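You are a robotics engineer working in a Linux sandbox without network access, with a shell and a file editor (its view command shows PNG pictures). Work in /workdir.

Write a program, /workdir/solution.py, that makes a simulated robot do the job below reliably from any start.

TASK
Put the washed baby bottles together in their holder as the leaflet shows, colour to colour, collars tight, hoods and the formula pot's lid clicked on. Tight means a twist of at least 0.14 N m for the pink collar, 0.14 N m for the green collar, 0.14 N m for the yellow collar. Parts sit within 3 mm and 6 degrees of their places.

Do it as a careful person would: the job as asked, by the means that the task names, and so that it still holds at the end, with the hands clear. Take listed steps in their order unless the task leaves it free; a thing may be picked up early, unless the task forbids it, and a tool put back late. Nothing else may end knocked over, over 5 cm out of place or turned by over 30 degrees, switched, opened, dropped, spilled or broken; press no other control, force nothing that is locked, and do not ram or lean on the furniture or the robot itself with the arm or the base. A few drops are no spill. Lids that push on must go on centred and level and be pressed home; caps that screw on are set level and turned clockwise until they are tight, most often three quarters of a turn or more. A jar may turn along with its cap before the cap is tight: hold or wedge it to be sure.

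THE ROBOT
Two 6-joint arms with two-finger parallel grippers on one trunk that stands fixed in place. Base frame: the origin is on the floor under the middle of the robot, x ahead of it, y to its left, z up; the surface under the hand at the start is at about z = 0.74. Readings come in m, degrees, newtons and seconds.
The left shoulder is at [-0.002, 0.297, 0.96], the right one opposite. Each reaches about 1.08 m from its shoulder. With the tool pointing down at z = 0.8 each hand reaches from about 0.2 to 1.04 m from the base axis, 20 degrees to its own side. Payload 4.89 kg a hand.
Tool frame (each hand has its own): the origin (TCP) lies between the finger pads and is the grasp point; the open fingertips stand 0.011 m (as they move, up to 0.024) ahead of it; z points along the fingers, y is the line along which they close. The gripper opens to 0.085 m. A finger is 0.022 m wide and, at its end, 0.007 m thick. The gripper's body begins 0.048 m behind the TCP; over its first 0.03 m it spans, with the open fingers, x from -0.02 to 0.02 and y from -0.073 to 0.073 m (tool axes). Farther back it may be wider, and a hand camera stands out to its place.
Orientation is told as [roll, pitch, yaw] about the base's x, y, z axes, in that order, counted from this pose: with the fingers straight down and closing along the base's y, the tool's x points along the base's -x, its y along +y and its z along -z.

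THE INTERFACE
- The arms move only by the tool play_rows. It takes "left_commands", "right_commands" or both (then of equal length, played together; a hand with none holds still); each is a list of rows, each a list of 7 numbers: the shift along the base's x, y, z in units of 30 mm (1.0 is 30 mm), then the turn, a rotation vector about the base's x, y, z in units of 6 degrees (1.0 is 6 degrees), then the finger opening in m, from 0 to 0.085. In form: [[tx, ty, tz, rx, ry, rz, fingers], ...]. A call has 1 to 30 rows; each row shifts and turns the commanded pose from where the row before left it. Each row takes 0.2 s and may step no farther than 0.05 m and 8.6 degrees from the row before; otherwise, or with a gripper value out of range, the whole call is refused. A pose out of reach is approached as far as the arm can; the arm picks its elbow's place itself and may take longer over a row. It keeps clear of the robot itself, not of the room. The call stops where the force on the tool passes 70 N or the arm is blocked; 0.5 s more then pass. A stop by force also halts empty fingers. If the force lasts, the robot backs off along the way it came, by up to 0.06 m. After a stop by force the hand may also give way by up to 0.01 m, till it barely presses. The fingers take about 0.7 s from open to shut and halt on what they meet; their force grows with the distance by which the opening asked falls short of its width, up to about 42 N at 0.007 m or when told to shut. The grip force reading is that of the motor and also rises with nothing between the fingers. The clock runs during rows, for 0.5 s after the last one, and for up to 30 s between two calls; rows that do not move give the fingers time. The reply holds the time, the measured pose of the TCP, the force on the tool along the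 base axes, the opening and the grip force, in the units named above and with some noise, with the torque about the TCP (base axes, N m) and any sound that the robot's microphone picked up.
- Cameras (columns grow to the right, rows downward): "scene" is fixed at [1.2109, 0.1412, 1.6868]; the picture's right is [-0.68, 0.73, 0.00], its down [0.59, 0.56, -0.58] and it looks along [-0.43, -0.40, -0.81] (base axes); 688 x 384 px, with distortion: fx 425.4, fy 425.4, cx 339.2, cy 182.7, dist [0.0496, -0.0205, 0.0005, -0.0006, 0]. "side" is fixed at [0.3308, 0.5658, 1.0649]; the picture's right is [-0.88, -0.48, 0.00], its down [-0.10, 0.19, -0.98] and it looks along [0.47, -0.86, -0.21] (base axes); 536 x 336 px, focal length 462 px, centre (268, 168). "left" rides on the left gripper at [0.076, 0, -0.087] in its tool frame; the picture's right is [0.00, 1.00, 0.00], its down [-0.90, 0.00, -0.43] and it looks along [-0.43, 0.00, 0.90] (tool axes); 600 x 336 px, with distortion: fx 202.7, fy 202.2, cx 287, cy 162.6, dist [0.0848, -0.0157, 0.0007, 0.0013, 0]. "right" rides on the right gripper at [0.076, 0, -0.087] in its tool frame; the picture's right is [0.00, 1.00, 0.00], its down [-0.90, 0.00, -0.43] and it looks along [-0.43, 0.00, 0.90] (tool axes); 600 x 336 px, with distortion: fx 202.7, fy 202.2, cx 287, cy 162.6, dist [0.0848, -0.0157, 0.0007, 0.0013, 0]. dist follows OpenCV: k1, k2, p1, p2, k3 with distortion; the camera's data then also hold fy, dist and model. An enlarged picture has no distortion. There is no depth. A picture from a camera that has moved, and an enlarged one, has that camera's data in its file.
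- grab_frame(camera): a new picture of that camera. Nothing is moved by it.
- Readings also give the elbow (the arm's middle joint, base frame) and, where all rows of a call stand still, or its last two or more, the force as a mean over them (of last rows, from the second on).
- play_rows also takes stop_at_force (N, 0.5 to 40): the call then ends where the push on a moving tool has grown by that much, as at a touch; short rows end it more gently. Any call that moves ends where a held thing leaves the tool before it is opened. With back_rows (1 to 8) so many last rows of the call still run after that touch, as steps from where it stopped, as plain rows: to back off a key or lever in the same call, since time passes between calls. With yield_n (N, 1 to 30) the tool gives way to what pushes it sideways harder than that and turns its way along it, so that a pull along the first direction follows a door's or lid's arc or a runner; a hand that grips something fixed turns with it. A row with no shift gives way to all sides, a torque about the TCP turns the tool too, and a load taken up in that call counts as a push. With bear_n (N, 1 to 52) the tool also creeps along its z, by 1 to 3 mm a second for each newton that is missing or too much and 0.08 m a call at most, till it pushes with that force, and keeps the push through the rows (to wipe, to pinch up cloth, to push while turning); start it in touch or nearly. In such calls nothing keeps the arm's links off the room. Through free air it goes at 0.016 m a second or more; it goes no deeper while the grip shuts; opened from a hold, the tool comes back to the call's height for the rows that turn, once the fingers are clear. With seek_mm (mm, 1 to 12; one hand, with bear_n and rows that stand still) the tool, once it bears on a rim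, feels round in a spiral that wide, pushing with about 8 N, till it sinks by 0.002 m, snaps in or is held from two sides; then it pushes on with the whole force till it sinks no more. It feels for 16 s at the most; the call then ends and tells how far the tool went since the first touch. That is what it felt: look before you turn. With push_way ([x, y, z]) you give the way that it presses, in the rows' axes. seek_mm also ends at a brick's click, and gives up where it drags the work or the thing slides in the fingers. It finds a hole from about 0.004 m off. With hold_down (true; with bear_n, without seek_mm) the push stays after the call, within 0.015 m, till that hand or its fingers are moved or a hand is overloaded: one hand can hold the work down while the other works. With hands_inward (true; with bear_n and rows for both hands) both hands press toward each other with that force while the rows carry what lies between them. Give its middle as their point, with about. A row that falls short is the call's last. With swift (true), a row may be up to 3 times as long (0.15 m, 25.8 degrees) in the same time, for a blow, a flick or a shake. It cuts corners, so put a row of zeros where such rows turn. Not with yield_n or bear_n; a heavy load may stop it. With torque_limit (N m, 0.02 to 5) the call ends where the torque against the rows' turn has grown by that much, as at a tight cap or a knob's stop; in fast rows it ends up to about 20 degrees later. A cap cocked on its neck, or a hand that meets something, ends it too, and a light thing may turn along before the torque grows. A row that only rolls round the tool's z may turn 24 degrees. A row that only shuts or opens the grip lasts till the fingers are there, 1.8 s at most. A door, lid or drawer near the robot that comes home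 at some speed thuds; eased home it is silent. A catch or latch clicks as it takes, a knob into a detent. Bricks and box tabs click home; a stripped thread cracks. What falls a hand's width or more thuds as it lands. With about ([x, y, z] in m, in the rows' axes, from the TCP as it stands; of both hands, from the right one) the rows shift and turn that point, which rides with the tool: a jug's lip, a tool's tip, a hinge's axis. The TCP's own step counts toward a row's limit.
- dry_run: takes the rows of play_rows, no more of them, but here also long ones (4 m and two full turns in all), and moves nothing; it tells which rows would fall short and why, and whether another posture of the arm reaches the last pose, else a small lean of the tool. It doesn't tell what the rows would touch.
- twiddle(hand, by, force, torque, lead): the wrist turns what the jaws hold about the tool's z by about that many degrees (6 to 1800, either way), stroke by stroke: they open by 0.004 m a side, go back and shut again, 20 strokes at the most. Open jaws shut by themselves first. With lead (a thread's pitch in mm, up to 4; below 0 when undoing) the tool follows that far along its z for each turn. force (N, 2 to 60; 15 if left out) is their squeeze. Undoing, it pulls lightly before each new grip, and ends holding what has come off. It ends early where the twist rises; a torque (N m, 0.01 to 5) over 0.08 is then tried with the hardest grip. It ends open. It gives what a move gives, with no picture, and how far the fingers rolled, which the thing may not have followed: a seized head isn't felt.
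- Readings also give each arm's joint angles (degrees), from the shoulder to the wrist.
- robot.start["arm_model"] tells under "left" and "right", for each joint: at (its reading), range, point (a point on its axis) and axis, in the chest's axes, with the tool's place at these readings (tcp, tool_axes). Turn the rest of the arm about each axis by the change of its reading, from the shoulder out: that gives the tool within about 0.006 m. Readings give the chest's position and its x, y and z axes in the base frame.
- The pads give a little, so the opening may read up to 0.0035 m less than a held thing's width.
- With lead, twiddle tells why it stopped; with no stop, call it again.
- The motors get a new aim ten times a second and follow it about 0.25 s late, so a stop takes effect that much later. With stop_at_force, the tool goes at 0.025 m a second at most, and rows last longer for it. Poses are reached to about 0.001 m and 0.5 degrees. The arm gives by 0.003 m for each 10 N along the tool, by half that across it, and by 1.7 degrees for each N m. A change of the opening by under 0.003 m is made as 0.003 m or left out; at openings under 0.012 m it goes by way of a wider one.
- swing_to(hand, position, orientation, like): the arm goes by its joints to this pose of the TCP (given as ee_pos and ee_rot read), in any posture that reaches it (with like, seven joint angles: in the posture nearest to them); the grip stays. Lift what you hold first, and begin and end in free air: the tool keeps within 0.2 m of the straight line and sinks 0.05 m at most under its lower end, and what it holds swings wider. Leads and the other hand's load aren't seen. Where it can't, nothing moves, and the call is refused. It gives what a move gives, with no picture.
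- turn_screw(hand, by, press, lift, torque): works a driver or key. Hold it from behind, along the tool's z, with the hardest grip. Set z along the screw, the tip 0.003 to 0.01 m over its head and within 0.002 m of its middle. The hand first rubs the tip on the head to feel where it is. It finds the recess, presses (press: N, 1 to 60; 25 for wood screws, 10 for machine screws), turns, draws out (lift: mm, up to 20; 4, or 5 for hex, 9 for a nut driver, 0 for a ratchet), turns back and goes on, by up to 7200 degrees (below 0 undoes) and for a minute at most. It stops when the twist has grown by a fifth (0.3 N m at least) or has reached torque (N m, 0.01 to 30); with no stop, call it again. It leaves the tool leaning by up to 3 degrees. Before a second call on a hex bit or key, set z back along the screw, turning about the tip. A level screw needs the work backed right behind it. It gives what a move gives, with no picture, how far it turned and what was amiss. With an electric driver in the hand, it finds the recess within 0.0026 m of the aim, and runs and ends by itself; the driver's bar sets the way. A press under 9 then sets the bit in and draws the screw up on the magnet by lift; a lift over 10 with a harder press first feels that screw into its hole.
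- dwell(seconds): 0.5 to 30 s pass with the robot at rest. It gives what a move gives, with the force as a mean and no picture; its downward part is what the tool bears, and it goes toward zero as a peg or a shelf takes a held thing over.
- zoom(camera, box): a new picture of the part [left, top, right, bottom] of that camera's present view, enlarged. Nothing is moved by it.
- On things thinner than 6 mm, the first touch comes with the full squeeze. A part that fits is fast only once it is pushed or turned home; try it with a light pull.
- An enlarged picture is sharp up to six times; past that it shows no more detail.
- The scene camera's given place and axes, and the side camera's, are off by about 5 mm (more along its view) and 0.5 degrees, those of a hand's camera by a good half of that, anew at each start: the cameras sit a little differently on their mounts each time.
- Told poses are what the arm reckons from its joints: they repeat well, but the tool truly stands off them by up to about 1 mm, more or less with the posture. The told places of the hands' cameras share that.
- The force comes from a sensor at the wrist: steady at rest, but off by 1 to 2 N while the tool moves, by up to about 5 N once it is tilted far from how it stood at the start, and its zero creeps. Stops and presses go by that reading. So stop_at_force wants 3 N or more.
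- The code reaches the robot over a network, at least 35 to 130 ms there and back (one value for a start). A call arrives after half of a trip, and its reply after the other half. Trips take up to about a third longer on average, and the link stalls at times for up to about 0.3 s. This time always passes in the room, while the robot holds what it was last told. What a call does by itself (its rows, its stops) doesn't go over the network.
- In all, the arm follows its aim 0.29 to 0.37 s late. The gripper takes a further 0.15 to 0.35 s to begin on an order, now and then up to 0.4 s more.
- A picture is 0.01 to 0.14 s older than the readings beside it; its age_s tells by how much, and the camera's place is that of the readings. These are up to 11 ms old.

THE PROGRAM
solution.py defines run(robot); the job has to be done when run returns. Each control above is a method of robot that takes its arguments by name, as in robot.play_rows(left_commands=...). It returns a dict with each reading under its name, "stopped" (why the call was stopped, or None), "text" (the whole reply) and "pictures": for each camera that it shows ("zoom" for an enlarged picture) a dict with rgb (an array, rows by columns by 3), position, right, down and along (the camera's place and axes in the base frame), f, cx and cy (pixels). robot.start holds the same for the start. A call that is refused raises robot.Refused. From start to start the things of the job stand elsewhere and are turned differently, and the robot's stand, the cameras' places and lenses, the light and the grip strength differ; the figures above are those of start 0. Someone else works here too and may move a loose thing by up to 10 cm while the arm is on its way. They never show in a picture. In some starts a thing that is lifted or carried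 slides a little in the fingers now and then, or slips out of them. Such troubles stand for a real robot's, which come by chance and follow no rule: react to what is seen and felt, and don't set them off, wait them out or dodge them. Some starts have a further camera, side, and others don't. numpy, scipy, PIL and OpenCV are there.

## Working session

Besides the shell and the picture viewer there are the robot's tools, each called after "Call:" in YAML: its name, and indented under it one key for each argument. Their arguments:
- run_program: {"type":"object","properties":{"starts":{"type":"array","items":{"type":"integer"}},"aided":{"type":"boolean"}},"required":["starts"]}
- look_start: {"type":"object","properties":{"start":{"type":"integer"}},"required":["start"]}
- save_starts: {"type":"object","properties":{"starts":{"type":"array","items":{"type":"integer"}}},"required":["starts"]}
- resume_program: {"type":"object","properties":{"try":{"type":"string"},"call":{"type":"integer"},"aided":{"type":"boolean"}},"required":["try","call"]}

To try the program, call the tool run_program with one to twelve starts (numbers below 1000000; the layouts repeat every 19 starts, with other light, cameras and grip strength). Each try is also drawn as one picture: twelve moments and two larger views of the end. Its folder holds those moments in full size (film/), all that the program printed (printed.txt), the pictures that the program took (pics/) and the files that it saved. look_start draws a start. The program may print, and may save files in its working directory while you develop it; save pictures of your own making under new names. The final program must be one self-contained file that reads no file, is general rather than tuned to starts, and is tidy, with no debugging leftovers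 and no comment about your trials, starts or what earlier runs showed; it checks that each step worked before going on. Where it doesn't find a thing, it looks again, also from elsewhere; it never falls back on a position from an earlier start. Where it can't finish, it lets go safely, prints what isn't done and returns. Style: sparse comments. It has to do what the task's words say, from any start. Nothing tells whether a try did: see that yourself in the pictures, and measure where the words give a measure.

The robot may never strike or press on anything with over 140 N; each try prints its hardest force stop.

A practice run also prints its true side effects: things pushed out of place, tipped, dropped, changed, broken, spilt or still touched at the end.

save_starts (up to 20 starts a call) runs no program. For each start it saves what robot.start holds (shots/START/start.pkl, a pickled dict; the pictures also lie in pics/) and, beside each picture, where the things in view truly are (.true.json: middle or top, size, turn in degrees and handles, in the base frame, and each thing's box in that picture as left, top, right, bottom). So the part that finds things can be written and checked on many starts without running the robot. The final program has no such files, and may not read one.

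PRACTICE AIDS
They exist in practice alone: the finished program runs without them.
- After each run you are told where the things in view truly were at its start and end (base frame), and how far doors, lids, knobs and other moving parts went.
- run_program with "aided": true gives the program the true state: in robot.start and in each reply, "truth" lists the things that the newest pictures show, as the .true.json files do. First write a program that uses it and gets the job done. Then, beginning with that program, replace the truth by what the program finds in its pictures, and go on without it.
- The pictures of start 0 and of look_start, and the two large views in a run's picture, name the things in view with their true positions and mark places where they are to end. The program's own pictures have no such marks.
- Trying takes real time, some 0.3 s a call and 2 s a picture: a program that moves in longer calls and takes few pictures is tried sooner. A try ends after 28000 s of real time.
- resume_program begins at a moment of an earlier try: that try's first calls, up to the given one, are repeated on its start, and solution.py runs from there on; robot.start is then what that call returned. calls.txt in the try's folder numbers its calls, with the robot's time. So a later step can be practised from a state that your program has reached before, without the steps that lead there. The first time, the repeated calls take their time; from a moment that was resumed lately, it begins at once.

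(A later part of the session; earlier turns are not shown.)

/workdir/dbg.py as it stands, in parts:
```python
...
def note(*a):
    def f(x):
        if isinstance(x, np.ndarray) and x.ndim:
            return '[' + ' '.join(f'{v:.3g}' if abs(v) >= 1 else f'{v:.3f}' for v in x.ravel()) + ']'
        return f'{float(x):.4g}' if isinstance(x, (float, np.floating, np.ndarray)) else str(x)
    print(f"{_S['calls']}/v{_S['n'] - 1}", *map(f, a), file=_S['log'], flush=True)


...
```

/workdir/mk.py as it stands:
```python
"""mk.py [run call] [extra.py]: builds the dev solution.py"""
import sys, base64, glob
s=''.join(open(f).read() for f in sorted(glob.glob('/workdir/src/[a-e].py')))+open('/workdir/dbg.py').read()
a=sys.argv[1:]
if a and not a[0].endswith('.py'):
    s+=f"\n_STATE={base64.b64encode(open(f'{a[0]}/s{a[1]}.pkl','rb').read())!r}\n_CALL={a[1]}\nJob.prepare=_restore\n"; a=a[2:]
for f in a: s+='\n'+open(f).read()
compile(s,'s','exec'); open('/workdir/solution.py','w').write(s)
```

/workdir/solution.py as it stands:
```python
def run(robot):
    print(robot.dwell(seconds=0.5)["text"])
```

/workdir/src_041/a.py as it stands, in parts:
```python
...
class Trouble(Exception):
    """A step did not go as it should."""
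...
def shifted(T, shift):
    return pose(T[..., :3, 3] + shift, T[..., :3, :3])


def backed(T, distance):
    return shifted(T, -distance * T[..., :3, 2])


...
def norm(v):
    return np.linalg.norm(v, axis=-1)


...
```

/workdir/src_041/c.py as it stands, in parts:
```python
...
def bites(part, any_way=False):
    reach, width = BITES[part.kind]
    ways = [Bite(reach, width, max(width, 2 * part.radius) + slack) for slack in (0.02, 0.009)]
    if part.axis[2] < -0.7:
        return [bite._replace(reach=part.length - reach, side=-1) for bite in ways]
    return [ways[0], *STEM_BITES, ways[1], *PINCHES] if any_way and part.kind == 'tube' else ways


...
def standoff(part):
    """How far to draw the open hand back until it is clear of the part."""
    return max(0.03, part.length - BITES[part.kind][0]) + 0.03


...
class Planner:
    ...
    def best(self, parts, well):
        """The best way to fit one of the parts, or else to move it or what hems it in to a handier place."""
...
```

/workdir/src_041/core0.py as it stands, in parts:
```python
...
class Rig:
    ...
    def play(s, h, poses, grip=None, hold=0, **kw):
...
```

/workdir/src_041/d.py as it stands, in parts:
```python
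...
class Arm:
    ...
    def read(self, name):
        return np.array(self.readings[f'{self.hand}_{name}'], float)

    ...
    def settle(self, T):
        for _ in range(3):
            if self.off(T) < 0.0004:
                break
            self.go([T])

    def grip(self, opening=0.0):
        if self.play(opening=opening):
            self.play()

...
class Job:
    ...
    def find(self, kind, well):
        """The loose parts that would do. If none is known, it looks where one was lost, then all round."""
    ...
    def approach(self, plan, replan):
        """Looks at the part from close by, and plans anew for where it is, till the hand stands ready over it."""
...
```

```bash
cd /workdir && sed -n 130,180p runs/041_start120/calls.txt | awk '{printf "%s:%s(%.1f)%s ",$1,$2,$2-p,($4=="grab_frame"?"G":""); p=$2}'; echo; sed -n 82,131p runs/041_start120/calls.txt | awk '{printf "%s:(%.1f)%s ",$1,$2-p,($4=="grab_frame"?"G":""); p=$2}'
```

```text
130:255.4(255.4) 131:255.5(0.1)G 132:258.7(3.2) 133:258.8(0.1)G 134:265.8(7.0) 135:265.8(0.0)G 136:268.6(2.8) 137:268.7(0.1)G 138:270.0(1.3) 139:273.3(3.3) 140:274.5(1.2) 141:275.6(1.1) 142:276.8(1.2) 143:279.0(2.2) 144:280.4(1.4) 145:285.9(5.5) 146:286.0(0.1)G 147:287.2(1.2) 148:289.2(2.0) 149:290.5(1.3) 150:292.3(1.8) 151:294.6(2.3) 152:294.7(0.1)G 153:296.5(1.8) 154:296.6(0.1)G 155:297.9(1.3) 156:301.4(3.5) 157:302.6(1.2) 158:303.7(1.1) 159:304.9(1.2) 160:307.1(2.2) 161:308.5(1.4) 162:314.8(6.3) 163:314.8(0.0)G 164:316.0(1.2) 165:317.2(1.2) 166:318.3(1.1) 167:319.5(1.2) 168:320.8(1.3) 169:327.3(6.5) 170:328.6(1.3) 171:330.6(2.0) 172:333.4(2.8) 173:334.5(1.1) 174:337.0(2.5) 175:338.8(1.8) 176:339.7(0.9) 177:341.3(1.6) 178:341.3(0.0)G 179:345.8(4.5) 180:345.9(0.1)G 
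82:(162.3)G 83:(1.6) 84:(3.3) 85:(1.2) 86:(1.2) 87:(1.1) 88:(2.6) 89:(1.6) 90:(5.8) 91:(0.0)G 92:(1.2) 93:(1.2) 94:(1.1) 95:(1.2) 96:(1.3) 97:(6.5) 98:(1.4) 99:(1.7) 100:(3.0) 101:(1.2) 102:(2.4) 103:(1.7) 104:(1.0) 105:(1.5) 106:(0.1)G 107:(5.5) 108:(0.0)G 109:(1.4) 110:(3.6) 111:(1.1) 112:(1.2) 113:(1.1) 114:(2.6) 115:(1.4) 116:(5.2) 117:(0.1)G 118:(1.2) 119:(1.2) 120:(1.1) 121:(1.3) 122:(6.6) 123:(1.5) 124:(1.8) 125:(2.6) 126:(1.1) 127:(2.4) 128:(1.7) 129:(1.0) 130:(1.5) 131:(0.1)G 
```

Call:
resume_program:
  try: "041_start120"
  call: 168

```text
start 120: the program ran to its end; ended at 322 s after 1 calls; force stops 0; side effects: feed vent0 broken; feed vent0 is still touched; picture: runs/044_start120/film.png
truly, at the start (base frame, m): pink baby bottle middle [0.747, -0.288, 0.795], turned 14.0 degrees; vent tube middle [0.517, -0.104, 0.751], turned 127.0 degrees; teat middle [0.373, 0.106, 0.759], turned -17.0 degrees; green baby bottle middle [0.654, 0.05, 0.795], turned -112.0 degrees; vent tube middle [0.546, 0.019, 0.751], turned 141.0 degrees; teat middle [0.49, -0.33, 0.759], turned 65.0 degrees; yellow baby bottle middle [0.787, -0.092, 0.795], turned 116.0 degrees; vent tube middle [0.47, 0.052, 0.751], turned -4.0 degrees; teat middle [0.479, -0.403, 0.759], turned -41.0 degrees; formula pot middle [0.661, -0.57, 0.771], turned -155.0 degrees; pink collar middle [0.599, 0.132, 0.75], turned -22.0 degrees; pink hood middle [0.591, -0.438, 0.763], turned -174.0 degrees; green collar middle [0.75, -0.557, 0.75], turned 108.0 degrees; green hood middle [0.557, -0.194, 0.763], turned 131.0 degrees; yellow collar middle [0.758, -0.215, 0.75], turned -10.0 degrees; yellow hood middle [0.416, -0.07, 0.763], turned -52.0 degrees
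truly, at the end (base frame, m): pink baby bottle middle [0.656, -0.085, 0.801], turned 34.0 degrees; vent tube middle [0.66, -0.244, 0.909], turned 175.0 degrees; teat middle [0.373, 0.106, 0.759], turned -17.0 degrees; green baby bottle middle [0.657, -0.166, 0.801], turned -122.0 degrees; vent tube middle [0.656, -0.086, 0.822], turned 92.0 degrees; teat middle [0.49, -0.33, 0.759], turned 65.0 degrees; yellow baby bottle middle [0.657, -0.246, 0.801], turned 106.0 degrees; vent tube middle [0.657, -0.166, 0.822], turned 22.0 degrees; teat middle [0.479, -0.403, 0.759], turned -41.0 degrees; formula pot middle [0.661, -0.57, 0.771], turned -155.0 degrees; pink collar middle [0.599, 0.132, 0.75], turned -22.0 degrees; pink hood middle [0.591, -0.438, 0.763], turned -174.0 degrees; green collar middle [0.75, -0.557, 0.75], turned 108.0 degrees; green hood middle [0.557, -0.194, 0.763], turned 131.0 degrees; yellow collar middle [0.758, -0.215, 0.75], turned -10.0 degrees; yellow hood middle [0.416, -0.07, 0.763], turned -52.0 degrees
time: 321.9
left_ee_pos: [0.3601, 0.6394, 1.1304]
left_ee_rot: [0.0, 0.0, 28.6]
left_force: [-0.2, 0.2, -0.3]
left_mean force: [-0.42, 0.29, -0.29]
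left_ft_torque: [-0.04, -0.03, 0.01]
left_gripper_width: 0.0852
left_grasp_force: 0.0
left_joint angles: [-57.4, -20.0, 0.0, 108.1, 88.1, 90.0, -28.8]
left_elbow: [-0.012, 0.294, 1.359]
right_ee_pos: [0.6679, -0.2507, 0.9561]
right_ee_rot: [0.8, -51.5, 139.2]
right_force: [1.5, -0.7, 1.6]
right_mean force: [1.47, -0.63, 1.53]
right_ft_torque: [-0.07, -0.09, 0.08]
right_gripper_width: 0.0293
right_grasp_force: 43.8
right_joint angles: [-6.6, 43.5, 0.0, 59.7, 56.8, 64.6, -157.2]
right_elbow: [0.3509, -0.4469, 1.2681]
chest position: [0.0, -0.0001, 0.9601]
chest axes: [[1.0, 0.0, 0.0], [0.0, 1.0, 0.0], [0.0, 0.0, 1.0]]
```

Call:
resume_program:
  try: "041_start120"
  call: 160

```text
start 120: the program ran to its end; ended at 308 s after 1 calls; force stops 0; side effects: feed vent0 broken; feed vent0 is still touched; picture: runs/045_start120/film.png
truly, at the start (base frame, m): pink baby bottle middle [0.747, -0.288, 0.795], turned 14.0 degrees; vent tube middle [0.517, -0.104, 0.751], turned 127.0 degrees; teat middle [0.373, 0.106, 0.759], turned -17.0 degrees; green baby bottle middle [0.654, 0.05, 0.795], turned -112.0 degrees; vent tube middle [0.546, 0.019, 0.751], turned 141.0 degrees; teat middle [0.49, -0.33, 0.759], turned 65.0 degrees; yellow baby bottle middle [0.787, -0.092, 0.795], turned 116.0 degrees; vent tube middle [0.47, 0.052, 0.751], turned -4.0 degrees; teat middle [0.479, -0.403, 0.759], turned -41.0 degrees; formula pot middle [0.661, -0.57, 0.771], turned -155.0 degrees; pink collar middle [0.599, 0.132, 0.75], turned -22.0 degrees; pink hood middle [0.591, -0.438, 0.763], turned -174.0 degrees; green collar middle [0.75, -0.557, 0.75], turned 108.0 degrees; green hood middle [0.557, -0.194, 0.763], turned 131.0 degrees; yellow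 collar middle [0.758, -0.215, 0.75], turned -10.0 degrees; yellow hood middle [0.416, -0.07, 0.763], turned -52.0 degrees
truly, at the end (base frame, m): pink baby bottle middle [0.656, -0.085, 0.801], turned 34.0 degrees; vent tube middle [0.521, -0.031, 0.751], turned -94.0 degrees; teat middle [0.373, 0.106, 0.759], turned -17.0 degrees; green baby bottle middle [0.657, -0.166, 0.801], turned -122.0 degrees; vent tube middle [0.656, -0.086, 0.822], turned 92.0 degrees; teat middle [0.49, -0.33, 0.759], turned 65.0 degrees; yellow baby bottle middle [0.657, -0.246, 0.801], turned 106.0 degrees; vent tube middle [0.657, -0.166, 0.822], turned 22.0 degrees; teat middle [0.479, -0.403, 0.759], turned -41.0 degrees; formula pot middle [0.661, -0.57, 0.771], turned -155.0 degrees; pink collar middle [0.599, 0.132, 0.75], turned -22.0 degrees; pink hood middle [0.591, -0.438, 0.763], turned -174.0 degrees; green collar middle [0.75, -0.557, 0.75], turned 108.0 degrees; green hood middle [0.557, -0.194, 0.763], turned 131.0 degrees; yellow collar middle [0.758, -0.215, 0.75], turned -10.0 degrees; yellow hood middle [0.416, -0.07, 0.763], turned -52.0 degrees
time: 308.2
left_ee_pos: [0.3601, 0.6394, 1.1304]
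left_ee_rot: [0.0, 0.0, 28.6]
left_force: [-0.9, 0.8, -0.4]
left_mean force: [-0.66, 0.8, -0.28]
left_ft_torque: [-0.12, -0.11, 0.0]
left_gripper_width: 0.0852
left_grasp_force: 0.0
left_joint angles: [-57.4, -20.0, 0.0, 108.1, 88.1, 90.0, -28.8]
left_elbow: [-0.012, 0.294, 1.359]
right_ee_pos: [0.4764, -0.0382, 0.7678]
right_ee_rot: [0.3, 30.7, -171.0]
right_force: [-0.3, -0.7, 0.0]
right_mean force: [-0.37, -0.73, 0.13]
right_ft_torque: [0.09, -0.11, 0.03]
right_gripper_width: 0.0293
right_grasp_force: 43.8
right_joint angles: [34.4, 35.9, 0.0, 127.7, 191.7, 102.9, -157.8]
right_elbow: [0.2619, -0.274, 1.304]
chest position: [0.0, -0.0001, 0.9601]
chest axes: [[1.0, 0.0, 0.0], [0.0, 1.0, 0.0], [0.0, 0.0, 1.0]]
```

```bash
cd /workdir && python - <<'EOF'
import glob,collections,numpy as np
D=collections.defaultdict(lambda:collections.defaultdict(list))
for f in sorted(glob.glob('runs/03[0-38]*/log.txt')):
    k=None
    for l in open(f):
        w=l.split()
        if w[1]=='take': k=w[3]+('' if w[3]!='tube' or float(w[w.index('open')+1])>0.03 else w[w.index('open')+1]); sl=w[w.index('slant')+1]; h=w[2]
        if w[1]=='width' and k: D[f[5:-8]][k].append((float(w[2])*1000,float(w[3]),sl,h[0]))
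for r,d in D.items():
    F=np.median([x[1] for x in d['bottle'] if x[3]=='r'])
    print(r,'F %.0f'%F,' '.join('%s %.1f'%(k[:3],np.median([x[0] for x in d[k]])) for k in ('bottle','collar','hood','pot','lid') if d[k]),'| tube',' '.join('%.1f/%.0f(%s)'%x[:3] for x in d['tube']),'|',[(k,[x[:2] for x in d[k]]) for k in d if k.startswith('tube0')])
EOF
```

```text
030_start0 F 41 bot 49.6 col 47.7 hoo 48.1 pot 50.0 lid 55.4 | tube 30.4/42(40) 31.9/42(45) 31.3/40(-80) 30.9/42(40) 30.4/42(40) 30.0/42(45) 30.0/41(40) 30.0/42(45) | [('tube0.021', [(7.6, 41.4)])]
030_start10 F 40 bot 49.6 col 47.7 hoo 47.9 pot 50.0 lid 55.6 | tube 31.9/39(50) 31.5/40(50) 31.3/39(95) 31.5/39(45) | [('tube0.021', [(7.6, 39.9)])]
030_start11 F 33 bot 49.7 col 47.0 hoo 47.9 pot 49.7 lid 55.1 | tube 32.0/32(40) 32.0/33(-80) 31.7/33(-50) | [('tube0.018', [(0.0, 26.6), (0.0, 24.9), (0.0, 27.0), (3.2, 27.6)])]
030_start12 F 30 bot 50.0 col 46.8 hoo 47.6 pot 49.8 lid 55.2 | tube 32.1/32(40) 31.6/31(40) 32.1/31(80) 31.6/32(40) | [('tube0.021', [(8.0, 30.7)])]
030_start15 F 35 bot 49.5 | tube 32.1/36(40) | []
030_start16 F 26 bot 49.6 col 47.7 hoo 47.4 pot 49.3 lid 55.0 | tube 32.3/26(40) 31.7/26(80) 32.0/26(40) 32.0/26(40) | [('tube0.021', [(7.7, 26.1)])]
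030_start17 F 33 bot 49.7 col 46.4 hoo 47.5 pot 49.7 lid 55.6 | tube 32.0/32(0) 31.7/33(55) 32.0/33(80) 31.7/33(40) | []
030_start18 F 32 bot 49.6 col 46.4 hoo 47.6 pot 50.0 lid 55.6 | tube 32.0/32(45) 32.0/31(45) 32.0/32(55) | []
030_start2 F 34 bot 49.6 col 46.6 hoo 48.0 pot 49.5 lid 55.2 | tube 32.1/34(50) 32.1/34(55) 31.6/34(40) | [('tube0.018', [(6.8999999999999995, 33.3), (6.8999999999999995, 33.2), (6.4, 32.6), (2.8, 28.4)])]
030_start3 F 40 bot 50.0 col 47.2 hoo 47.8 pot 49.6 lid 55.1 | tube 30.7/40(40) 31.8/40(-80) 31.4/40(40) 31.8/40(40) | [('tube0.018', [(3.0, 33.8)])]
030_start7 F 26 bot 49.7 col 47.5 hoo 48.1 pot 49.7 lid 55.1 | tube 32.4/26(40) 32.1/26(-105) 31.6/26(45) | []
030_start8 F 26 bot 50.0 col 47.9 hoo 47.6 pot 49.3 lid 55.5 | tube 31.6/26(50) 32.0/26(90) 31.6/26(40) 32.3/27(-115) 31.6/27(40) | []
031_start0 F 42 bot 49.3 col 47.3 hoo 48.1 pot 49.6 lid 55.4 | tube 30.4/42(40) 31.5/42(45) 31.3/40(-80) 31.3/42(40) | []
031_start10 F 40 bot 49.6 col 47.3 hoo 47.7 pot 49.6 lid 55.2 | tube 31.9/40(50) 31.3/40(50) | [('tube0.021', [(7.6, 39.8)])]
031_start11 F 33 bot 50.0 col 47.0 hoo 47.5 pot 49.7 lid 55.2 | tube 32.0/33(40) 32.0/32(-80) 31.7/33(40) 31.7/32(-80) 31.7/31(40) 32.0/32(-80) 31.7/33(40) | []
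031_start12 F 31 bot 49.5 col 47.4 hoo 47.6 pot 50.0 lid 55.6 | tube 32.1/31(40) 32.1/31(80) 31.6/31(40) 32.1/31(40) | [('tube0.021', [(8.0, 30.6)])]
031_start15 F 35 bot 49.5 col 47.4 hoo 48.0 pot 49.4 lid 55.2 | tube 32.1/36(40) 32.1/36(40) 31.5/36(90) 31.5/36(45) | []
031_start2 F 33 bot 49.6 col 47.2 hoo 47.6 pot 49.5 lid 55.2 | tube 32.1/34(50) 32.1/34(55) 31.6/34(40) | [('tube0.018', [(7.6, 34.0)])]
031_start3 F 39 bot 49.6 col 47.4 hoo 47.4 pot 50.0 lid 55.1 | tube 30.7/40(40) 31.4/40(-85) 31.1/40(40) 31.4/40(40) | [('tube0.018', [(7.0, 39.4), (6.7, 39.2), (3.0, 34.3)])]
031_start7 F 26 bot 49.7 col 47.5 hoo 47.5 pot 49.7 lid 55.3 | tube 32.4/25(40) 32.1/25(-105) 31.6/26(45) | []
032_start10 F nan col 46.8 hoo 47.5 pot 49.6 lid 55.6 | tube  | []
033_start0 F 41 bot 49.1 col 47.3 hoo 47.7 pot 50.0 lid 55.4 | tube 30.4/42(40) 31.5/41(45) 31.3/42(-80) 30.9/42(40) | []
033_start10 F 39 bot 49.1 col 47.7 hoo 47.3 pot 49.1 lid 55.2 | tube 31.5/39(50) 31.5/40(50) 31.3/40(50) | [('tube0.018', [(2.7, 34.2)]), ('tube0.021', [(7.6, 39.5)])]
033_start20 F 30 bot 49.6 col 47.3 hoo 47.3 pot 49.3 lid 55.7 | tube 31.9/30(50) 31.9/30(-85) 31.6/30(40) 31.9/30(80) 31.9/30(40) | []
033_start23 F 37 bot 49.9 col 47.6 hoo 47.6 pot 49.7 lid 55.1 | tube 32.0/38(50) 32.0/38(40) 32.0/38(55) | []
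033_start24 F 42 bot 49.9 col 47.1 hoo 47.7 pot 49.6 lid 55.2 | tube 31.3/42(40) 31.6/41(45) 31.6/42(55) | []
033_start25 F 32 bot 50.0 col 46.9 hoo 47.9 pot 49.2 lid 55.7 | tube 31.9/33(45) 31.9/33(45) 31.9/33(-80) 31.5/32(55) | []
033_start28 F 34 bot 50.1 col 47.7 hoo 47.7 pot 50.1 lid 55.2 | tube 32.1/34(45) 32.1/34(40) 32.1/34(-95) 31.5/34(40) | []
033_start3 F 39 bot 49.6 col 48.1 hoo 47.4 pot 49.8 lid 55.5 | tube 30.3/40(40) 31.4/39(-85) 31.1/39(40) 31.8/40(40) | [('tube0.018', [(3.0, 34.5)])]
033_start32 F 44 bot 50.0 col 46.3 hoo 47.6 pot 49.6 lid 55.4 | tube 31.6/44(45) 31.6/44(80) 31.2/44(40) 31.6/44(55) | []
033_start33 F 39 bot 49.7 col 46.8 hoo 47.5 pot 49.3 lid 55.4 | tube 31.7/40(40) 31.0/39(40) 32.0/40(80) 31.7/40(40) | []
033_start35 F 36 bot 49.4 col 47.3 hoo 47.5 pot 49.7 lid 55.1 | tube 31.6/37(40) 31.6/37(80) 31.6/37(40) 31.3/36(40) | [('tube0.021', [(7.6, 37.0)])]
033_start7 F 26 bot 49.4 col 47.5 hoo 48.1 pot 48.9 lid 55.3 | tube 32.4/25(40) 32.1/26(-105) 31.6/26(45) 32.1/26(-55) | [('tube0.018', [(3.2, 21.3)])]
038_start104 F 34 bot 49.6 col 47.6 hoo 47.6 pot 50.0 lid 55.3 | tube 32.0/34(45) 32.0/34(40) 32.0/34(-95) 31.6/33(40) | []
038_start111 F 28 bot 49.7 col 48.1 hoo 47.5 pot 50.0 lid 55.6 | tube 32.4/28(40) 32.1/28(80) 31.6/28(40) 31.6/27(40) | [('tube0.021', [(7.6, 27.3)])]
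numpy/_core/fromnumeric.py:3860: RuntimeWarning: Mean of empty slice.
  return _methods._mean(a, axis=axis, dtype=dtype,
numpy/_core/_methods.py:144: RuntimeWarning: invalid value encountered in scalar divide
  ret = ret.dtype.type(ret / rcount)
```

```bash
cd /workdir && cat > x5.py <<'EOF'
def _work(self):
    w=self.world; P=self.planner
    for kind,well in (('tube','green'),('hood','green'),('lid','purple'),('collar','green'),('pot','purple'),('bottle','green')):
        for n in range(2 if kind=='tube' else 1):
          try:
            parts=self.find(kind,well)
            plan=self.approach(P.best(parts[n:n+1],well),lambda p:P.best([p],well)); arm=self.arms[plan.hand]
            arm.play([plan.grasp],step=0.005,stop_at_force=5); arm.settle(plan.grasp); out=[]
            wd=plan.bite.width
            for ask in ([wd-d for d in (0.001,0.002,0.003,0.004,0.005,0.003,0.003,0.003)] if kind=='tube' else [wd-0.002,wd-0.004]+[0]*8):
                arm.grip(ask); out.append('%.0f:%.1f/%.0f'%(1000*ask,1000*arm.read('gripper_width'),arm.read('grasp_force'))); arm.play(opening=plan.bite.opening)
            note('grips',plan.part.kind,plan.hand,np.degrees(plan.slant),*out)
            arm.go([backed(plan.grasp,standoff(plan.part))])
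          except Trouble as e: note('TROUBLE',kind,e)
Job.work=_work
EOF
python mk.py x5.py
```

```text
(no output)
```

Call:
run_program:
  starts: [120,8]
  aided: true

```text
start 120: the program ran to its end; ended at 325 s after 179 calls; force stops 0; side effects: none; picture: runs/046_start120/film.png
truly, at the start (base frame, m): pink baby bottle middle [0.747, -0.288, 0.795], turned 14.0 degrees; vent tube middle [0.517, -0.104, 0.751], turned 127.0 degrees; teat middle [0.373, 0.106, 0.759], turned -17.0 degrees; green baby bottle middle [0.654, 0.05, 0.795], turned -112.0 degrees; vent tube middle [0.546, 0.019, 0.751], turned 141.0 degrees; teat middle [0.49, -0.33, 0.759], turned 65.0 degrees; yellow baby bottle middle [0.787, -0.092, 0.795], turned 116.0 degrees; vent tube middle [0.47, 0.052, 0.751], turned -4.0 degrees; teat middle [0.479, -0.403, 0.759], turned -41.0 degrees; formula pot middle [0.661, -0.57, 0.771], turned -155.0 degrees; pink collar middle [0.599, 0.132, 0.75], turned -22.0 degrees; pink hood middle [0.591, -0.438, 0.763], turned -174.0 degrees; green collar middle [0.75, -0.557, 0.75], turned 108.0 degrees; green hood middle [0.557, -0.194, 0.763], turned 131.0 degrees; yellow collar middle [0.758, -0.215, 0.75], turned -10.0 degrees; yellow hood middle [0.416, -0.07, 0.763], turned -52.0 degrees
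truly, at the end (base frame, m): pink baby bottle middle [0.747, -0.288, 0.795], turned 14.0 degrees; vent tube middle [0.515, -0.105, 0.751], turned 124.0 degrees; teat middle [0.373, 0.106, 0.759], turned -17.0 degrees; green baby bottle middle [0.655, 0.05, 0.795], turned -113.0 degrees; vent tube middle [0.546, 0.019, 0.751], turned 141.0 degrees; teat middle [0.49, -0.33, 0.759], turned 65.0 degrees; yellow baby bottle middle [0.787, -0.092, 0.795], turned 116.0 degrees; vent tube middle [0.471, 0.054, 0.751], turned -5.0 degrees; teat middle [0.479, -0.403, 0.759], turned -41.0 degrees; formula pot middle [0.662, -0.57, 0.771], turned -156.0 degrees; pink collar middle [0.599, 0.132, 0.75], turned -22.0 degrees; pink hood middle [0.591, -0.438, 0.763], turned -174.0 degrees; green collar middle [0.829, -0.553, 0.75], turned 107.0 degrees; green hood middle [0.558, -0.194, 0.763], turned 130.0 degrees; yellow collar middle [0.758, -0.215, 0.75], turned -10.0 degrees; yellow hood middle [0.416, -0.07, 0.763], turned -52.0 degrees
Not done: bottle in the pink well, bottle in the green well, bottle in the yellow well, tube in the pink well, tube in the green well, tube in the yellow well, teat in the pink well, teat in the green well, teat in the yellow well, collar in the pink well, collar in the green well, collar in the yellow well, hood in the pink well, hood in the green well, hood in the yellow well, pot in the purple well, lid in the purple well.

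start 8: the program ran to its end; ended at 90 s after 51 calls; force stops 0; side effects: none; picture: runs/046_start8/film.png
truly, at the start (base frame, m): pink baby bottle middle [0.617, -0.274, 0.795], turned 156.0 degrees; vent tube middle [0.536, 0.15, 0.751], turned -91.0 degrees; teat middle [0.799, 0.082, 0.759], turned 149.0 degrees; green baby bottle middle [0.644, 0.071, 0.795], turned 153.0 degrees; vent tube middle [0.975, 0.121, 0.751], turned 44.0 degrees; teat middle [0.72, 0.121, 0.759], turned 166.0 degrees; yellow baby bottle middle [0.495, -0.008, 0.795], turned -72.0 degrees; vent tube middle [0.718, 0.212, 0.751], turned 130.0 degrees; teat middle [0.473, -0.412, 0.759], turned -63.0 degrees; formula pot middle [0.531, -0.329, 0.771], turned -138.0 degrees; pink collar middle [0.657, -0.061, 0.75], turned -108.0 degrees; pink hood middle [0.694, -0.427, 0.763], turned 127.0 degrees; green collar middle [0.939, -0.492, 0.75], turned 147.0 degrees; green hood middle [0.642, -0.174, 0.763], turned -153.0 degrees; yellow collar middle [0.85, -0.17, 0.75], turned 53.0 degrees; yellow hood middle [0.48, 0.082, 0.763], turned 79.0 degrees
truly, at the end (base frame, m): pink baby bottle middle [0.617, -0.274, 0.795], turned 156.0 degrees; vent tube middle [0.536, 0.15, 0.751], turned -91.0 degrees; teat middle [0.799, 0.082, 0.759], turned 149.0 degrees; green baby bottle middle [0.644, 0.071, 0.795], turned 153.0 degrees; vent tube middle [0.975, 0.124, 0.751], turned 44.0 degrees; teat middle [0.72, 0.121, 0.759], turned 166.0 degrees; yellow baby bottle middle [0.495, -0.008, 0.795], turned -72.0 degrees; vent tube middle [0.718, 0.212, 0.751], turned 130.0 degrees; teat middle [0.473, -0.412, 0.759], turned -63.0 degrees; formula pot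 middle [0.531, -0.329, 0.771], turned -138.0 degrees; pink collar middle [0.657, -0.061, 0.75], turned -108.0 degrees; pink hood middle [0.694, -0.427, 0.763], turned 127.0 degrees; green collar middle [0.939, -0.492, 0.75], turned 147.0 degrees; green hood middle [0.642, -0.174, 0.763], turned -153.0 degrees; yellow collar middle [0.85, -0.17, 0.75], turned 53.0 degrees; yellow hood middle [0.48, 0.082, 0.763], turned 79.0 degrees
Stopping: a move was refused: -0.001 is not a number from 0 to 0.085.
Not done: bottle in the pink well, bottle in the green well, bottle in the yellow well, tube in the pink well, tube in the green well, tube in the yellow well, teat in the pink well, teat in the green well, teat in the yellow well, collar in the pink well, collar in the green well, collar in the yellow well, hood in the pink well, hood in the green well, hood in the yellow well, pot in the purple well, lid in the purple well.
```

```bash
cd /workdir && grep -h "grips\|TROUBLE" runs/046_start*/log.txt
```

```text
44/v10 grips tube right 50 32:31.6/35 31:32.9/5 30:32.4/7 29:31.9/12 28:31.9/17 30:32.4/8 30:32.4/8 30:32.4/8
68/v11 grips tube right 45 32:33.6/4 31:32.9/6 30:32.4/11 29:32.4/16 28:31.9/20 30:32.4/12 30:32.9/10 30:32.9/9
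96/v12 grips hood right 0 46:47.3/3 44:47.3/16 0:47.3/44 0:47.3/44 0:47.3/44 0:47.3/42 0:47.3/44 0:47.3/43 0:47.3/43 0:47.3/44
123/v13 grips lid right 7.5 52:55.6/17 50:55.6/26 0:55.6/43 0:55.6/44 0:55.6/43 0:55.6/44 0:55.6/43 0:55.6/44 0:55.6/43 0:55.6/43
126/v14 TROUBLE collar the part is not where it was
150/v15 grips pot right 30 48:49.2/4 46:49.2/17 0:49.2/43 0:49.2/43 0:49.2/44 0:49.2/44 0:49.2/44 0:49.2/43 0:49.2/43 0:49.2/43
177/v16 grips bottle right 0 48:49.6/21 46:49.6/17 0:49.6/44 0:49.6/44 0:49.6/44 0:49.6/43 0:49.6/44 0:49.6/43 0:49.6/43 0:49.6/43
44/v14 TROUBLE tube a move was refused: -0.001 is not a number from 0 to 0.085
45/v14 TROUBLE tube a move was refused: -0.001 is not a number from 0 to 0.085
46/v14 TROUBLE hood a move was refused: -0.001 is not a number from 0 to 0.085
47/v14 TROUBLE lid a move was refused: -0.001 is not a number from 0 to 0.085
48/v14 TROUBLE collar a move was refused: -0.001 is not a number from 0 to 0.085
49/v14 TROUBLE pot a move was refused: -0.001 is not a number from 0 to 0.085
50/v14 TROUBLE bottle a move was refused: -0.001 is not a number from 0 to 0.085
```

```bash
cd /workdir && cat > x5.py <<'EOF'
def _work(self):
    w=self.world; P=self.planner; rng=np.random.default_rng(0)
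    for n in range(3):
          try:
            parts=self.find('tube','green')
            plan=P.best(parts[n:n+1],'green')
            if plan.bite.width<0.02 or plan.hand=='left': continue
            plan=self.approach(plan,lambda p:P.best([p],'green')); arm=self.arms[plan.hand]
            arm.play([plan.grasp],step=0.005,stop_at_force=5)
            for seq in ([0.026],[0.035,0.026],[0.027],[0.035,0.027]):
                out=[]
                for k in range(4):
                    arm.settle(shifted(plan.grasp,plan.grasp[:3,1]*0.0015*(-1)**k))
                    for ask in seq: arm.grip(ask)
                    out.append('%.1f/%.0f'%(1000*arm.read('gripper_width'),arm.read('grasp_force'))); arm.play(opening=plan.bite.opening)
                note('grips',np.degrees(plan.slant),seq,*out)
            arm.go([backed(plan.grasp,standoff(plan.part))])
          except Trouble as e: note('TROUBLE',e)
Job.work=_work
EOF
python mk.py x5.py
```

```text
(no output)
```

Call:
run_program:
  starts: [120,16,23]
  aided: true

```text
start 120: the program ran to its end; ended at 414 s after 280 calls; force stops 0; side effects: none; picture: runs/047_start120/film.png
truly, at the start (base frame, m): pink baby bottle middle [0.747, -0.288, 0.795], turned 14.0 degrees; vent tube middle [0.517, -0.104, 0.751], turned 127.0 degrees; teat middle [0.373, 0.106, 0.759], turned -17.0 degrees; green baby bottle middle [0.654, 0.05, 0.795], turned -112.0 degrees; vent tube middle [0.546, 0.019, 0.751], turned 141.0 degrees; teat middle [0.49, -0.33, 0.759], turned 65.0 degrees; yellow baby bottle middle [0.787, -0.092, 0.795], turned 116.0 degrees; vent tube middle [0.47, 0.052, 0.751], turned -4.0 degrees; teat middle [0.479, -0.403, 0.759], turned -41.0 degrees; formula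 pot middle [0.661, -0.57, 0.771], turned -155.0 degrees; pink collar middle [0.599, 0.132, 0.75], turned -22.0 degrees; pink hood middle [0.591, -0.438, 0.763], turned -174.0 degrees; green collar middle [0.75, -0.557, 0.75], turned 108.0 degrees; green hood middle [0.557, -0.194, 0.763], turned 131.0 degrees; yellow collar middle [0.758, -0.215, 0.75], turned -10.0 degrees; yellow hood middle [0.416, -0.07, 0.763], turned -52.0 degrees
truly, at the end (base frame, m): pink baby bottle middle [0.747, -0.288, 0.795], turned 14.0 degrees; vent tube middle [0.494, -0.124, 0.751], turned 136.0 degrees; teat middle [0.373, 0.106, 0.759], turned -17.0 degrees; green baby bottle middle [0.654, 0.05, 0.795], turned -112.0 degrees; vent tube middle [0.546, 0.019, 0.751], turned 141.0 degrees; teat middle [0.49, -0.33, 0.759], turned 65.0 degrees; yellow baby bottle middle [0.787, -0.092, 0.795], turned 116.0 degrees; vent tube middle [0.479, 0.065, 0.751], turned -12.0 degrees; teat middle [0.479, -0.403, 0.759], turned -41.0 degrees; formula pot middle [0.661, -0.57, 0.771], turned -155.0 degrees; pink collar middle [0.599, 0.132, 0.75], turned -22.0 degrees; pink hood middle [0.591, -0.438, 0.763], turned -174.0 degrees; green collar middle [0.75, -0.557, 0.75], turned 108.0 degrees; green hood middle [0.557, -0.194, 0.763], turned 131.0 degrees; yellow collar middle [0.758, -0.215, 0.75], turned -10.0 degrees; yellow hood middle [0.416, -0.07, 0.763], turned -52.0 degrees
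Not done: bottle in the pink well, bottle in the green well, bottle in the yellow well, tube in the pink well, tube in the green well, tube in the yellow well, teat in the pink well, teat in the green well, teat in the yellow well, collar in the pink well, collar in the green well, collar in the yellow well, hood in the pink well, hood in the green well, hood in the yellow well, pot in the purple well, lid in the purple well.

start 16: the program ran to its end; ended at 297 s after 204 calls; force stops 0; side effects: none; picture: runs/047_start16/film.png
truly, at the start (base frame, m): pink baby bottle middle [0.718, -0.663, 0.795], turned 173.0 degrees; vent tube middle [0.817, -0.01, 0.751], turned -11.0 degrees; teat middle [0.437, 0.069, 0.759], turned 16.0 degrees; green baby bottle middle [0.581, 0.018, 0.795], turned 13.0 degrees; vent tube middle [0.536, -0.133, 0.751], turned -168.0 degrees; teat middle [0.736, -0.453, 0.759], turned 91.0 degrees; yellow baby bottle middle [0.616, -0.057, 0.795], turned 89.0 degrees; vent tube middle [0.763, -0.261, 0.751], turned 55.0 degrees; teat middle [0.467, -0.593, 0.759], turned 11.0 degrees; formula pot middle [0.765, -0.367, 0.771], turned 118.0 degrees; pink collar middle [0.547, -0.365, 0.75], turned 147.0 degrees; pink hood middle [0.713, -0.521, 0.763], turned -179.0 degrees; green collar middle [0.576, -0.544, 0.75], turned -170.0 degrees; green hood middle [0.504, -0.484, 0.763], turned -88.0 degrees; yellow collar middle [0.585, -0.665, 0.75], turned 147.0 degrees; yellow hood middle [0.483, -0.252, 0.763], turned -159.0 degrees
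truly, at the end (base frame, m): pink baby bottle middle [0.718, -0.663, 0.795], turned 173.0 degrees; vent tube middle [0.817, -0.01, 0.751], turned -11.0 degrees; teat middle [0.437, 0.069, 0.759], turned 16.0 degrees; green baby bottle middle [0.581, 0.018, 0.795], turned 13.0 degrees; vent tube middle [0.538, -0.145, 0.751], turned -167.0 degrees; teat middle [0.736, -0.453, 0.759], turned 91.0 degrees; yellow baby bottle middle [0.616, -0.057, 0.795], turned 89.0 degrees; vent tube middle [0.755, -0.257, 0.751], turned 55.0 degrees; teat middle [0.467, -0.593, 0.759], turned 11.0 degrees; formula pot middle [0.765, -0.367, 0.771], turned 118.0 degrees; pink collar middle [0.547, -0.365, 0.75], turned 147.0 degrees; pink hood middle [0.713, -0.521, 0.763], turned -179.0 degrees; green collar middle [0.576, -0.544, 0.75], turned -170.0 degrees; green hood middle [0.504, -0.484, 0.763], turned -88.0 degrees; yellow collar middle [0.585, -0.665, 0.75], turned 147.0 degrees; yellow hood middle [0.483, -0.252, 0.763], turned -159.0 degrees
Not done: bottle in the pink well, bottle in the green well, bottle in the yellow well, tube in the pink well, tube in the green well, tube in the yellow well, teat in the pink well, teat in the green well, teat in the yellow well, collar in the pink well, collar in the green well, collar in the yellow well, hood in the pink well, hood in the green well, hood in the yellow well, pot in the purple well, lid in the purple well.

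start 23: the program ran to its end; ended at 411 s after 289 calls; force stops 0; side effects: none; picture: runs/047_start23/film.png
truly, at the start (base frame, m): pink baby bottle middle [0.706, -0.232, 0.795], turned -171.0 degrees; vent tube middle [0.381, 0.253, 0.751], turned 57.0 degrees; teat middle [0.711, 0.222, 0.759], turned -133.0 degrees; green baby bottle middle [0.631, 0.066, 0.795], turned -26.0 degrees; vent tube middle [0.389, -0.089, 0.751], turned 100.0 degrees; teat middle [0.422, -0.227, 0.759], turned -15.0 degrees; yellow baby bottle middle [0.717, -0.11, 0.795], turned 99.0 degrees; vent tube middle [0.568, 0.212, 0.76], turned -16.0 degrees; teat middle [0.551, -0.517, 0.759], turned -83.0 degrees; formula pot middle [0.803, -0.444, 0.771], turned -165.0 degrees; pink collar middle [0.358, 0.077, 0.75], turned 150.0 degrees; pink hood middle [0.457, -0.447, 0.763], turned 53.0 degrees; green collar middle [0.647, -0.443, 0.75], turned -55.0 degrees; green hood middle [0.5, -0.214, 0.763], turned 156.0 degrees; yellow collar middle [0.549, 0.108, 0.75], turned 79.0 degrees; yellow hood middle [0.453, 0.114, 0.763], turned 58.0 degrees
truly, at the end (base frame, m): pink baby bottle middle [0.706, -0.232, 0.795], turned -171.0 degrees; vent tube middle [0.381, 0.253, 0.751], turned 57.0 degrees; teat middle [0.711, 0.222, 0.759], turned -133.0 degrees; green baby bottle middle [0.631, 0.066, 0.795], turned -26.0 degrees; vent tube middle [0.376, -0.093, 0.751], turned 103.0 degrees; teat middle [0.422, -0.227, 0.759], turned -15.0 degrees; yellow baby bottle middle [0.717, -0.11, 0.795], turned 99.0 degrees; vent tube middle [0.574, 0.234, 0.761], turned -19.0 degrees; teat middle [0.551, -0.517, 0.759], turned -83.0 degrees; formula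 pot middle [0.803, -0.444, 0.771], turned -165.0 degrees; pink collar middle [0.358, 0.077, 0.75], turned 150.0 degrees; pink hood middle [0.457, -0.447, 0.763], turned 53.0 degrees; green collar middle [0.647, -0.443, 0.75], turned -55.0 degrees; green hood middle [0.5, -0.214, 0.763], turned 156.0 degrees; yellow collar middle [0.549, 0.108, 0.75], turned 79.0 degrees; yellow hood middle [0.453, 0.114, 0.763], turned 58.0 degrees
Not done: bottle in the pink well, bottle in the green well, bottle in the yellow well, tube in the pink well, tube in the green well, tube in the yellow well, teat in the pink well, teat in the green well, teat in the yellow well, collar in the pink well, collar in the green well, collar in the yellow well, hood in the pink well, hood in the green well, hood in the yellow well, pot in the purple well, lid in the purple well.
```

```bash
cd /workdir && grep "grips\|TROUBLE" runs/047_start*/log.txt
```

```text
runs/047_start120/log.txt:43/v10 grips 50 [0.026] 32.4/25 31.9/26 31.6/28 31.9/26
runs/047_start120/log.txt:65/v10 grips 50 [0.035, 0.026] 31.6/25 31.9/26 31.6/26 31.6/28
runs/047_start120/log.txt:83/v10 grips 50 [0.027] 31.9/24 31.9/24 31.9/24 28.3/4
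runs/047_start120/log.txt:107/v10 grips 50 [0.035, 0.027] 26.8/0 26.8/0 26.8/0 26.8/0
runs/047_start120/log.txt:130/v11 grips 45 [0.026] 32.4/26 31.9/26 31.9/26 31.9/25
runs/047_start120/log.txt:154/v11 grips 45 [0.035, 0.026] 31.6/28 31.9/26 31.9/25 31.9/26
runs/047_start120/log.txt:173/v11 grips 45 [0.027] 31.9/21 28.8/4 27.1/0 27.1/0
runs/047_start120/log.txt:193/v11 grips 45 [0.035, 0.027] 27.1/0 27.1/0 27.1/0 27.1/0
runs/047_start120/log.txt:215/v12 grips 45 [0.026] 31.6/25 31.6/25 31.9/25 31.9/25
runs/047_start120/log.txt:237/v12 grips 45 [0.035, 0.026] 31.6/25 31.9/26 31.9/25 31.6/28
runs/047_start120/log.txt:255/v12 grips 45 [0.027] 31.9/21 31.9/24 26.8/0 26.8/0
runs/047_start120/log.txt:278/v12 grips 45 [0.035, 0.027] 26.8/0 26.8/0 26.8/0 26.8/0
runs/047_start16/log.txt:45/v11 grips 80 [0.026] 32.3/24 32.0/23 32.3/24 32.0/24
runs/047_start16/log.txt:69/v11 grips 80 [0.035, 0.026] 32.0/24 32.0/24 32.0/24 31.7/24
runs/047_start16/log.txt:89/v11 grips 80 [0.027] 32.3/16 32.3/15 32.3/16 32.3/16
runs/047_start16/log.txt:113/v11 grips 80 [0.035, 0.027] 32.3/16 32.0/16 32.0/16 32.0/16
runs/047_start16/log.txt:137/v12 grips 50 [0.026] 32.3/24 32.0/24 32.0/25 32.0/24
runs/047_start16/log.txt:161/v12 grips 50 [0.035, 0.026] 32.0/24 32.0/24 32.0/24 32.0/24
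runs/047_start16/log.txt:181/v12 grips 50 [0.027] 32.3/16 32.3/15 32.3/16 32.3/16
runs/047_start16/log.txt:202/v12 grips 50 [0.035, 0.027] 28.5/2 28.2/2 27.5/0 27.5/0
runs/047_start23/log.txt:44/v10 grips 45 [0.026] 32.5/22 32.5/22 32.5/22 32.5/22
runs/047_start23/log.txt:66/v10 grips 45 [0.035, 0.026] 32.0/22 32.0/21 32.0/22 32.0/21
runs/047_start23/log.txt:83/v10 grips 45 [0.027] 32.0/19 32.5/18 32.5/18 32.5/17
runs/047_start23/log.txt:107/v10 grips 45 [0.035, 0.027] 27.6/1 28.1/1 26.8/0 26.8/0
runs/047_start23/log.txt:131/v12 grips 55 [0.026] 32.5/22 32.0/22 32.0/22 32.0/22
runs/047_start23/log.txt:153/v12 grips 55 [0.035, 0.026] 32.0/22 32.0/22 32.0/22 32.0/22
runs/047_start23/log.txt:173/v12 grips 55 [0.027] 32.0/18 32.0/17 32.0/18 32.0/18
runs/047_start23/log.txt:197/v12 grips 55 [0.035, 0.027] 32.0/18 28.1/2 26.8/0 26.8/0
runs/047_start23/log.txt:221/v13 grips 40 [0.026] 32.5/22 32.0/22 32.5/22 32.5/22
runs/047_start23/log.txt:245/v13 grips 40 [0.035, 0.026] 32.0/22 32.0/21 32.0/22 32.0/21
runs/047_start23/log.txt:265/v13 grips 40 [0.027] 32.5/18 32.5/18 32.5/18 32.0/18
runs/047_start23/log.txt:287/v13 grips 40 [0.035, 0.027] 32.5/17 27.3/0 27.3/0 27.3/0
```

```bash
cd /workdir && cat > x5.py <<'EOF'
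def _work(self):
    w=self.world; P=self.planner; rng=np.random.default_rng(0)
    spots=[np.array(s) for s in ((0.517,-0.104,0.751),(0.546,0.019,0.751),(0.47,0.052,0.751))]
    for n,options in enumerate((STEM_BITES,PINCHES,None)):
      out=[]
      for rep in range(5):
          try:
            p=min(self.find('tube','green'),key=lambda p:norm(p.middle-spots[n])); spots[n]=p.middle
            def mk(p):
                for P.least in MARGINS:
                    for b in options or [bites(p)[0]._replace(slants=np.radians([(40,50,60,80,-80)[rep]]))]:
                        pl=P.plan('right',p,b,[p])
                        if pl: return pl
                raise Trouble('no plan')
            plan=self.approach(mk(p),mk); arm=self.arms[plan.hand]
            arm.play([plan.grasp],step=0.005,stop_at_force=5); arm.settle(plan.grasp)
            for k in range(3):
                arm.grip(); out.append('%.1f/%.0f'%(1000*arm.read('gripper_width'),arm.read('grasp_force'))); arm.play(opening=plan.bite.opening)
            arm.go([backed(plan.grasp,standoff(plan.part))])
          except Trouble as e: note('TROUBLE',e)
      note('grips',n,*out)
Job.work=_work
EOF
python mk.py x5.py
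```

```text
(no output)
```

Call:
run_program:
  starts: [120]
  aided: true

```text
start 120: the program ran to its end; ended at 374 s after 228 calls; force stops 0; side effects: none; picture: runs/048_start120/film.png
truly, at the start (base frame, m): pink baby bottle middle [0.747, -0.288, 0.795], turned 14.0 degrees; vent tube middle [0.517, -0.104, 0.751], turned 127.0 degrees; teat middle [0.373, 0.106, 0.759], turned -17.0 degrees; green baby bottle middle [0.654, 0.05, 0.795], turned -112.0 degrees; vent tube middle [0.546, 0.019, 0.751], turned 141.0 degrees; teat middle [0.49, -0.33, 0.759], turned 65.0 degrees; yellow baby bottle middle [0.787, -0.092, 0.795], turned 116.0 degrees; vent tube middle [0.47, 0.052, 0.751], turned -4.0 degrees; teat middle [0.479, -0.403, 0.759], turned -41.0 degrees; formula pot middle [0.661, -0.57, 0.771], turned -155.0 degrees; pink collar middle [0.599, 0.132, 0.75], turned -22.0 degrees; pink hood middle [0.591, -0.438, 0.763], turned -174.0 degrees; green collar middle [0.75, -0.557, 0.75], turned 108.0 degrees; green hood middle [0.557, -0.194, 0.763], turned 131.0 degrees; yellow collar middle [0.758, -0.215, 0.75], turned -10.0 degrees; yellow hood middle [0.416, -0.07, 0.763], turned -52.0 degrees
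truly, at the end (base frame, m): pink baby bottle middle [0.747, -0.288, 0.795], turned 14.0 degrees; vent tube middle [0.523, -0.106, 0.751], turned 131.0 degrees; teat middle [0.373, 0.106, 0.759], turned -17.0 degrees; green baby bottle middle [0.654, 0.05, 0.795], turned -112.0 degrees; vent tube middle [0.551, 0.018, 0.751], turned 146.0 degrees; teat middle [0.49, -0.33, 0.759], turned 65.0 degrees; yellow baby bottle middle [0.787, -0.092, 0.795], turned 116.0 degrees; vent tube middle [0.475, 0.057, 0.751], turned -1.0 degrees; teat middle [0.479, -0.403, 0.759], turned -41.0 degrees; formula pot middle [0.661, -0.57, 0.771], turned -155.0 degrees; pink collar middle [0.599, 0.132, 0.75], turned -22.0 degrees; pink hood middle [0.591, -0.438, 0.763], turned -174.0 degrees; green collar middle [0.75, -0.557, 0.75], turned 108.0 degrees; green hood middle [0.557, -0.194, 0.763], turned 131.0 degrees; yellow collar middle [0.758, -0.215, 0.75], turned -10.0 degrees; yellow hood middle [0.416, -0.07, 0.763], turned -52.0 degrees
Not done: bottle in the pink well, bottle in the green well, bottle in the yellow well, tube in the pink well, tube in the green well, tube in the yellow well, teat in the pink well, teat in the green well, teat in the yellow well, collar in the pink well, collar in the green well, collar in the yellow well, hood in the pink well, hood in the green well, hood in the yellow well, pot in the purple well, lid in the purple well.
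```

```bash
cd /workdir && grep "grips\|TROUBLE\|!" runs/048_start*/log.txt
```

```text
91/v14 grips 0 7.9/44 7.9/44 7.9/44 7.6/44 7.6/44 7.6/44 7.6/44 7.6/44 7.6/44 7.6/44 7.6/44 7.6/44 7.6/44 7.6/44 7.6/44
99/v15    ! None heard: thud
127/v17    ! None heard: thud
159/v19    ! None heard: thud
161/v19 grips 1 2.9/38 2.9/38 2.9/38 2.9/38 2.9/38 2.9/38 2.9/38 2.9/38 2.9/38 2.9/39 2.9/38 2.9/38 2.9/38 2.9/38 2.9/38
227/v24 grips 2 31.6/44 31.2/44 31.2/44 31.2/44 31.2/44 31.2/44 31.2/44 31.2/43 31.2/43 31.2/44 31.2/43 31.2/43 31.2/43 31.2/44 31.2/43
```

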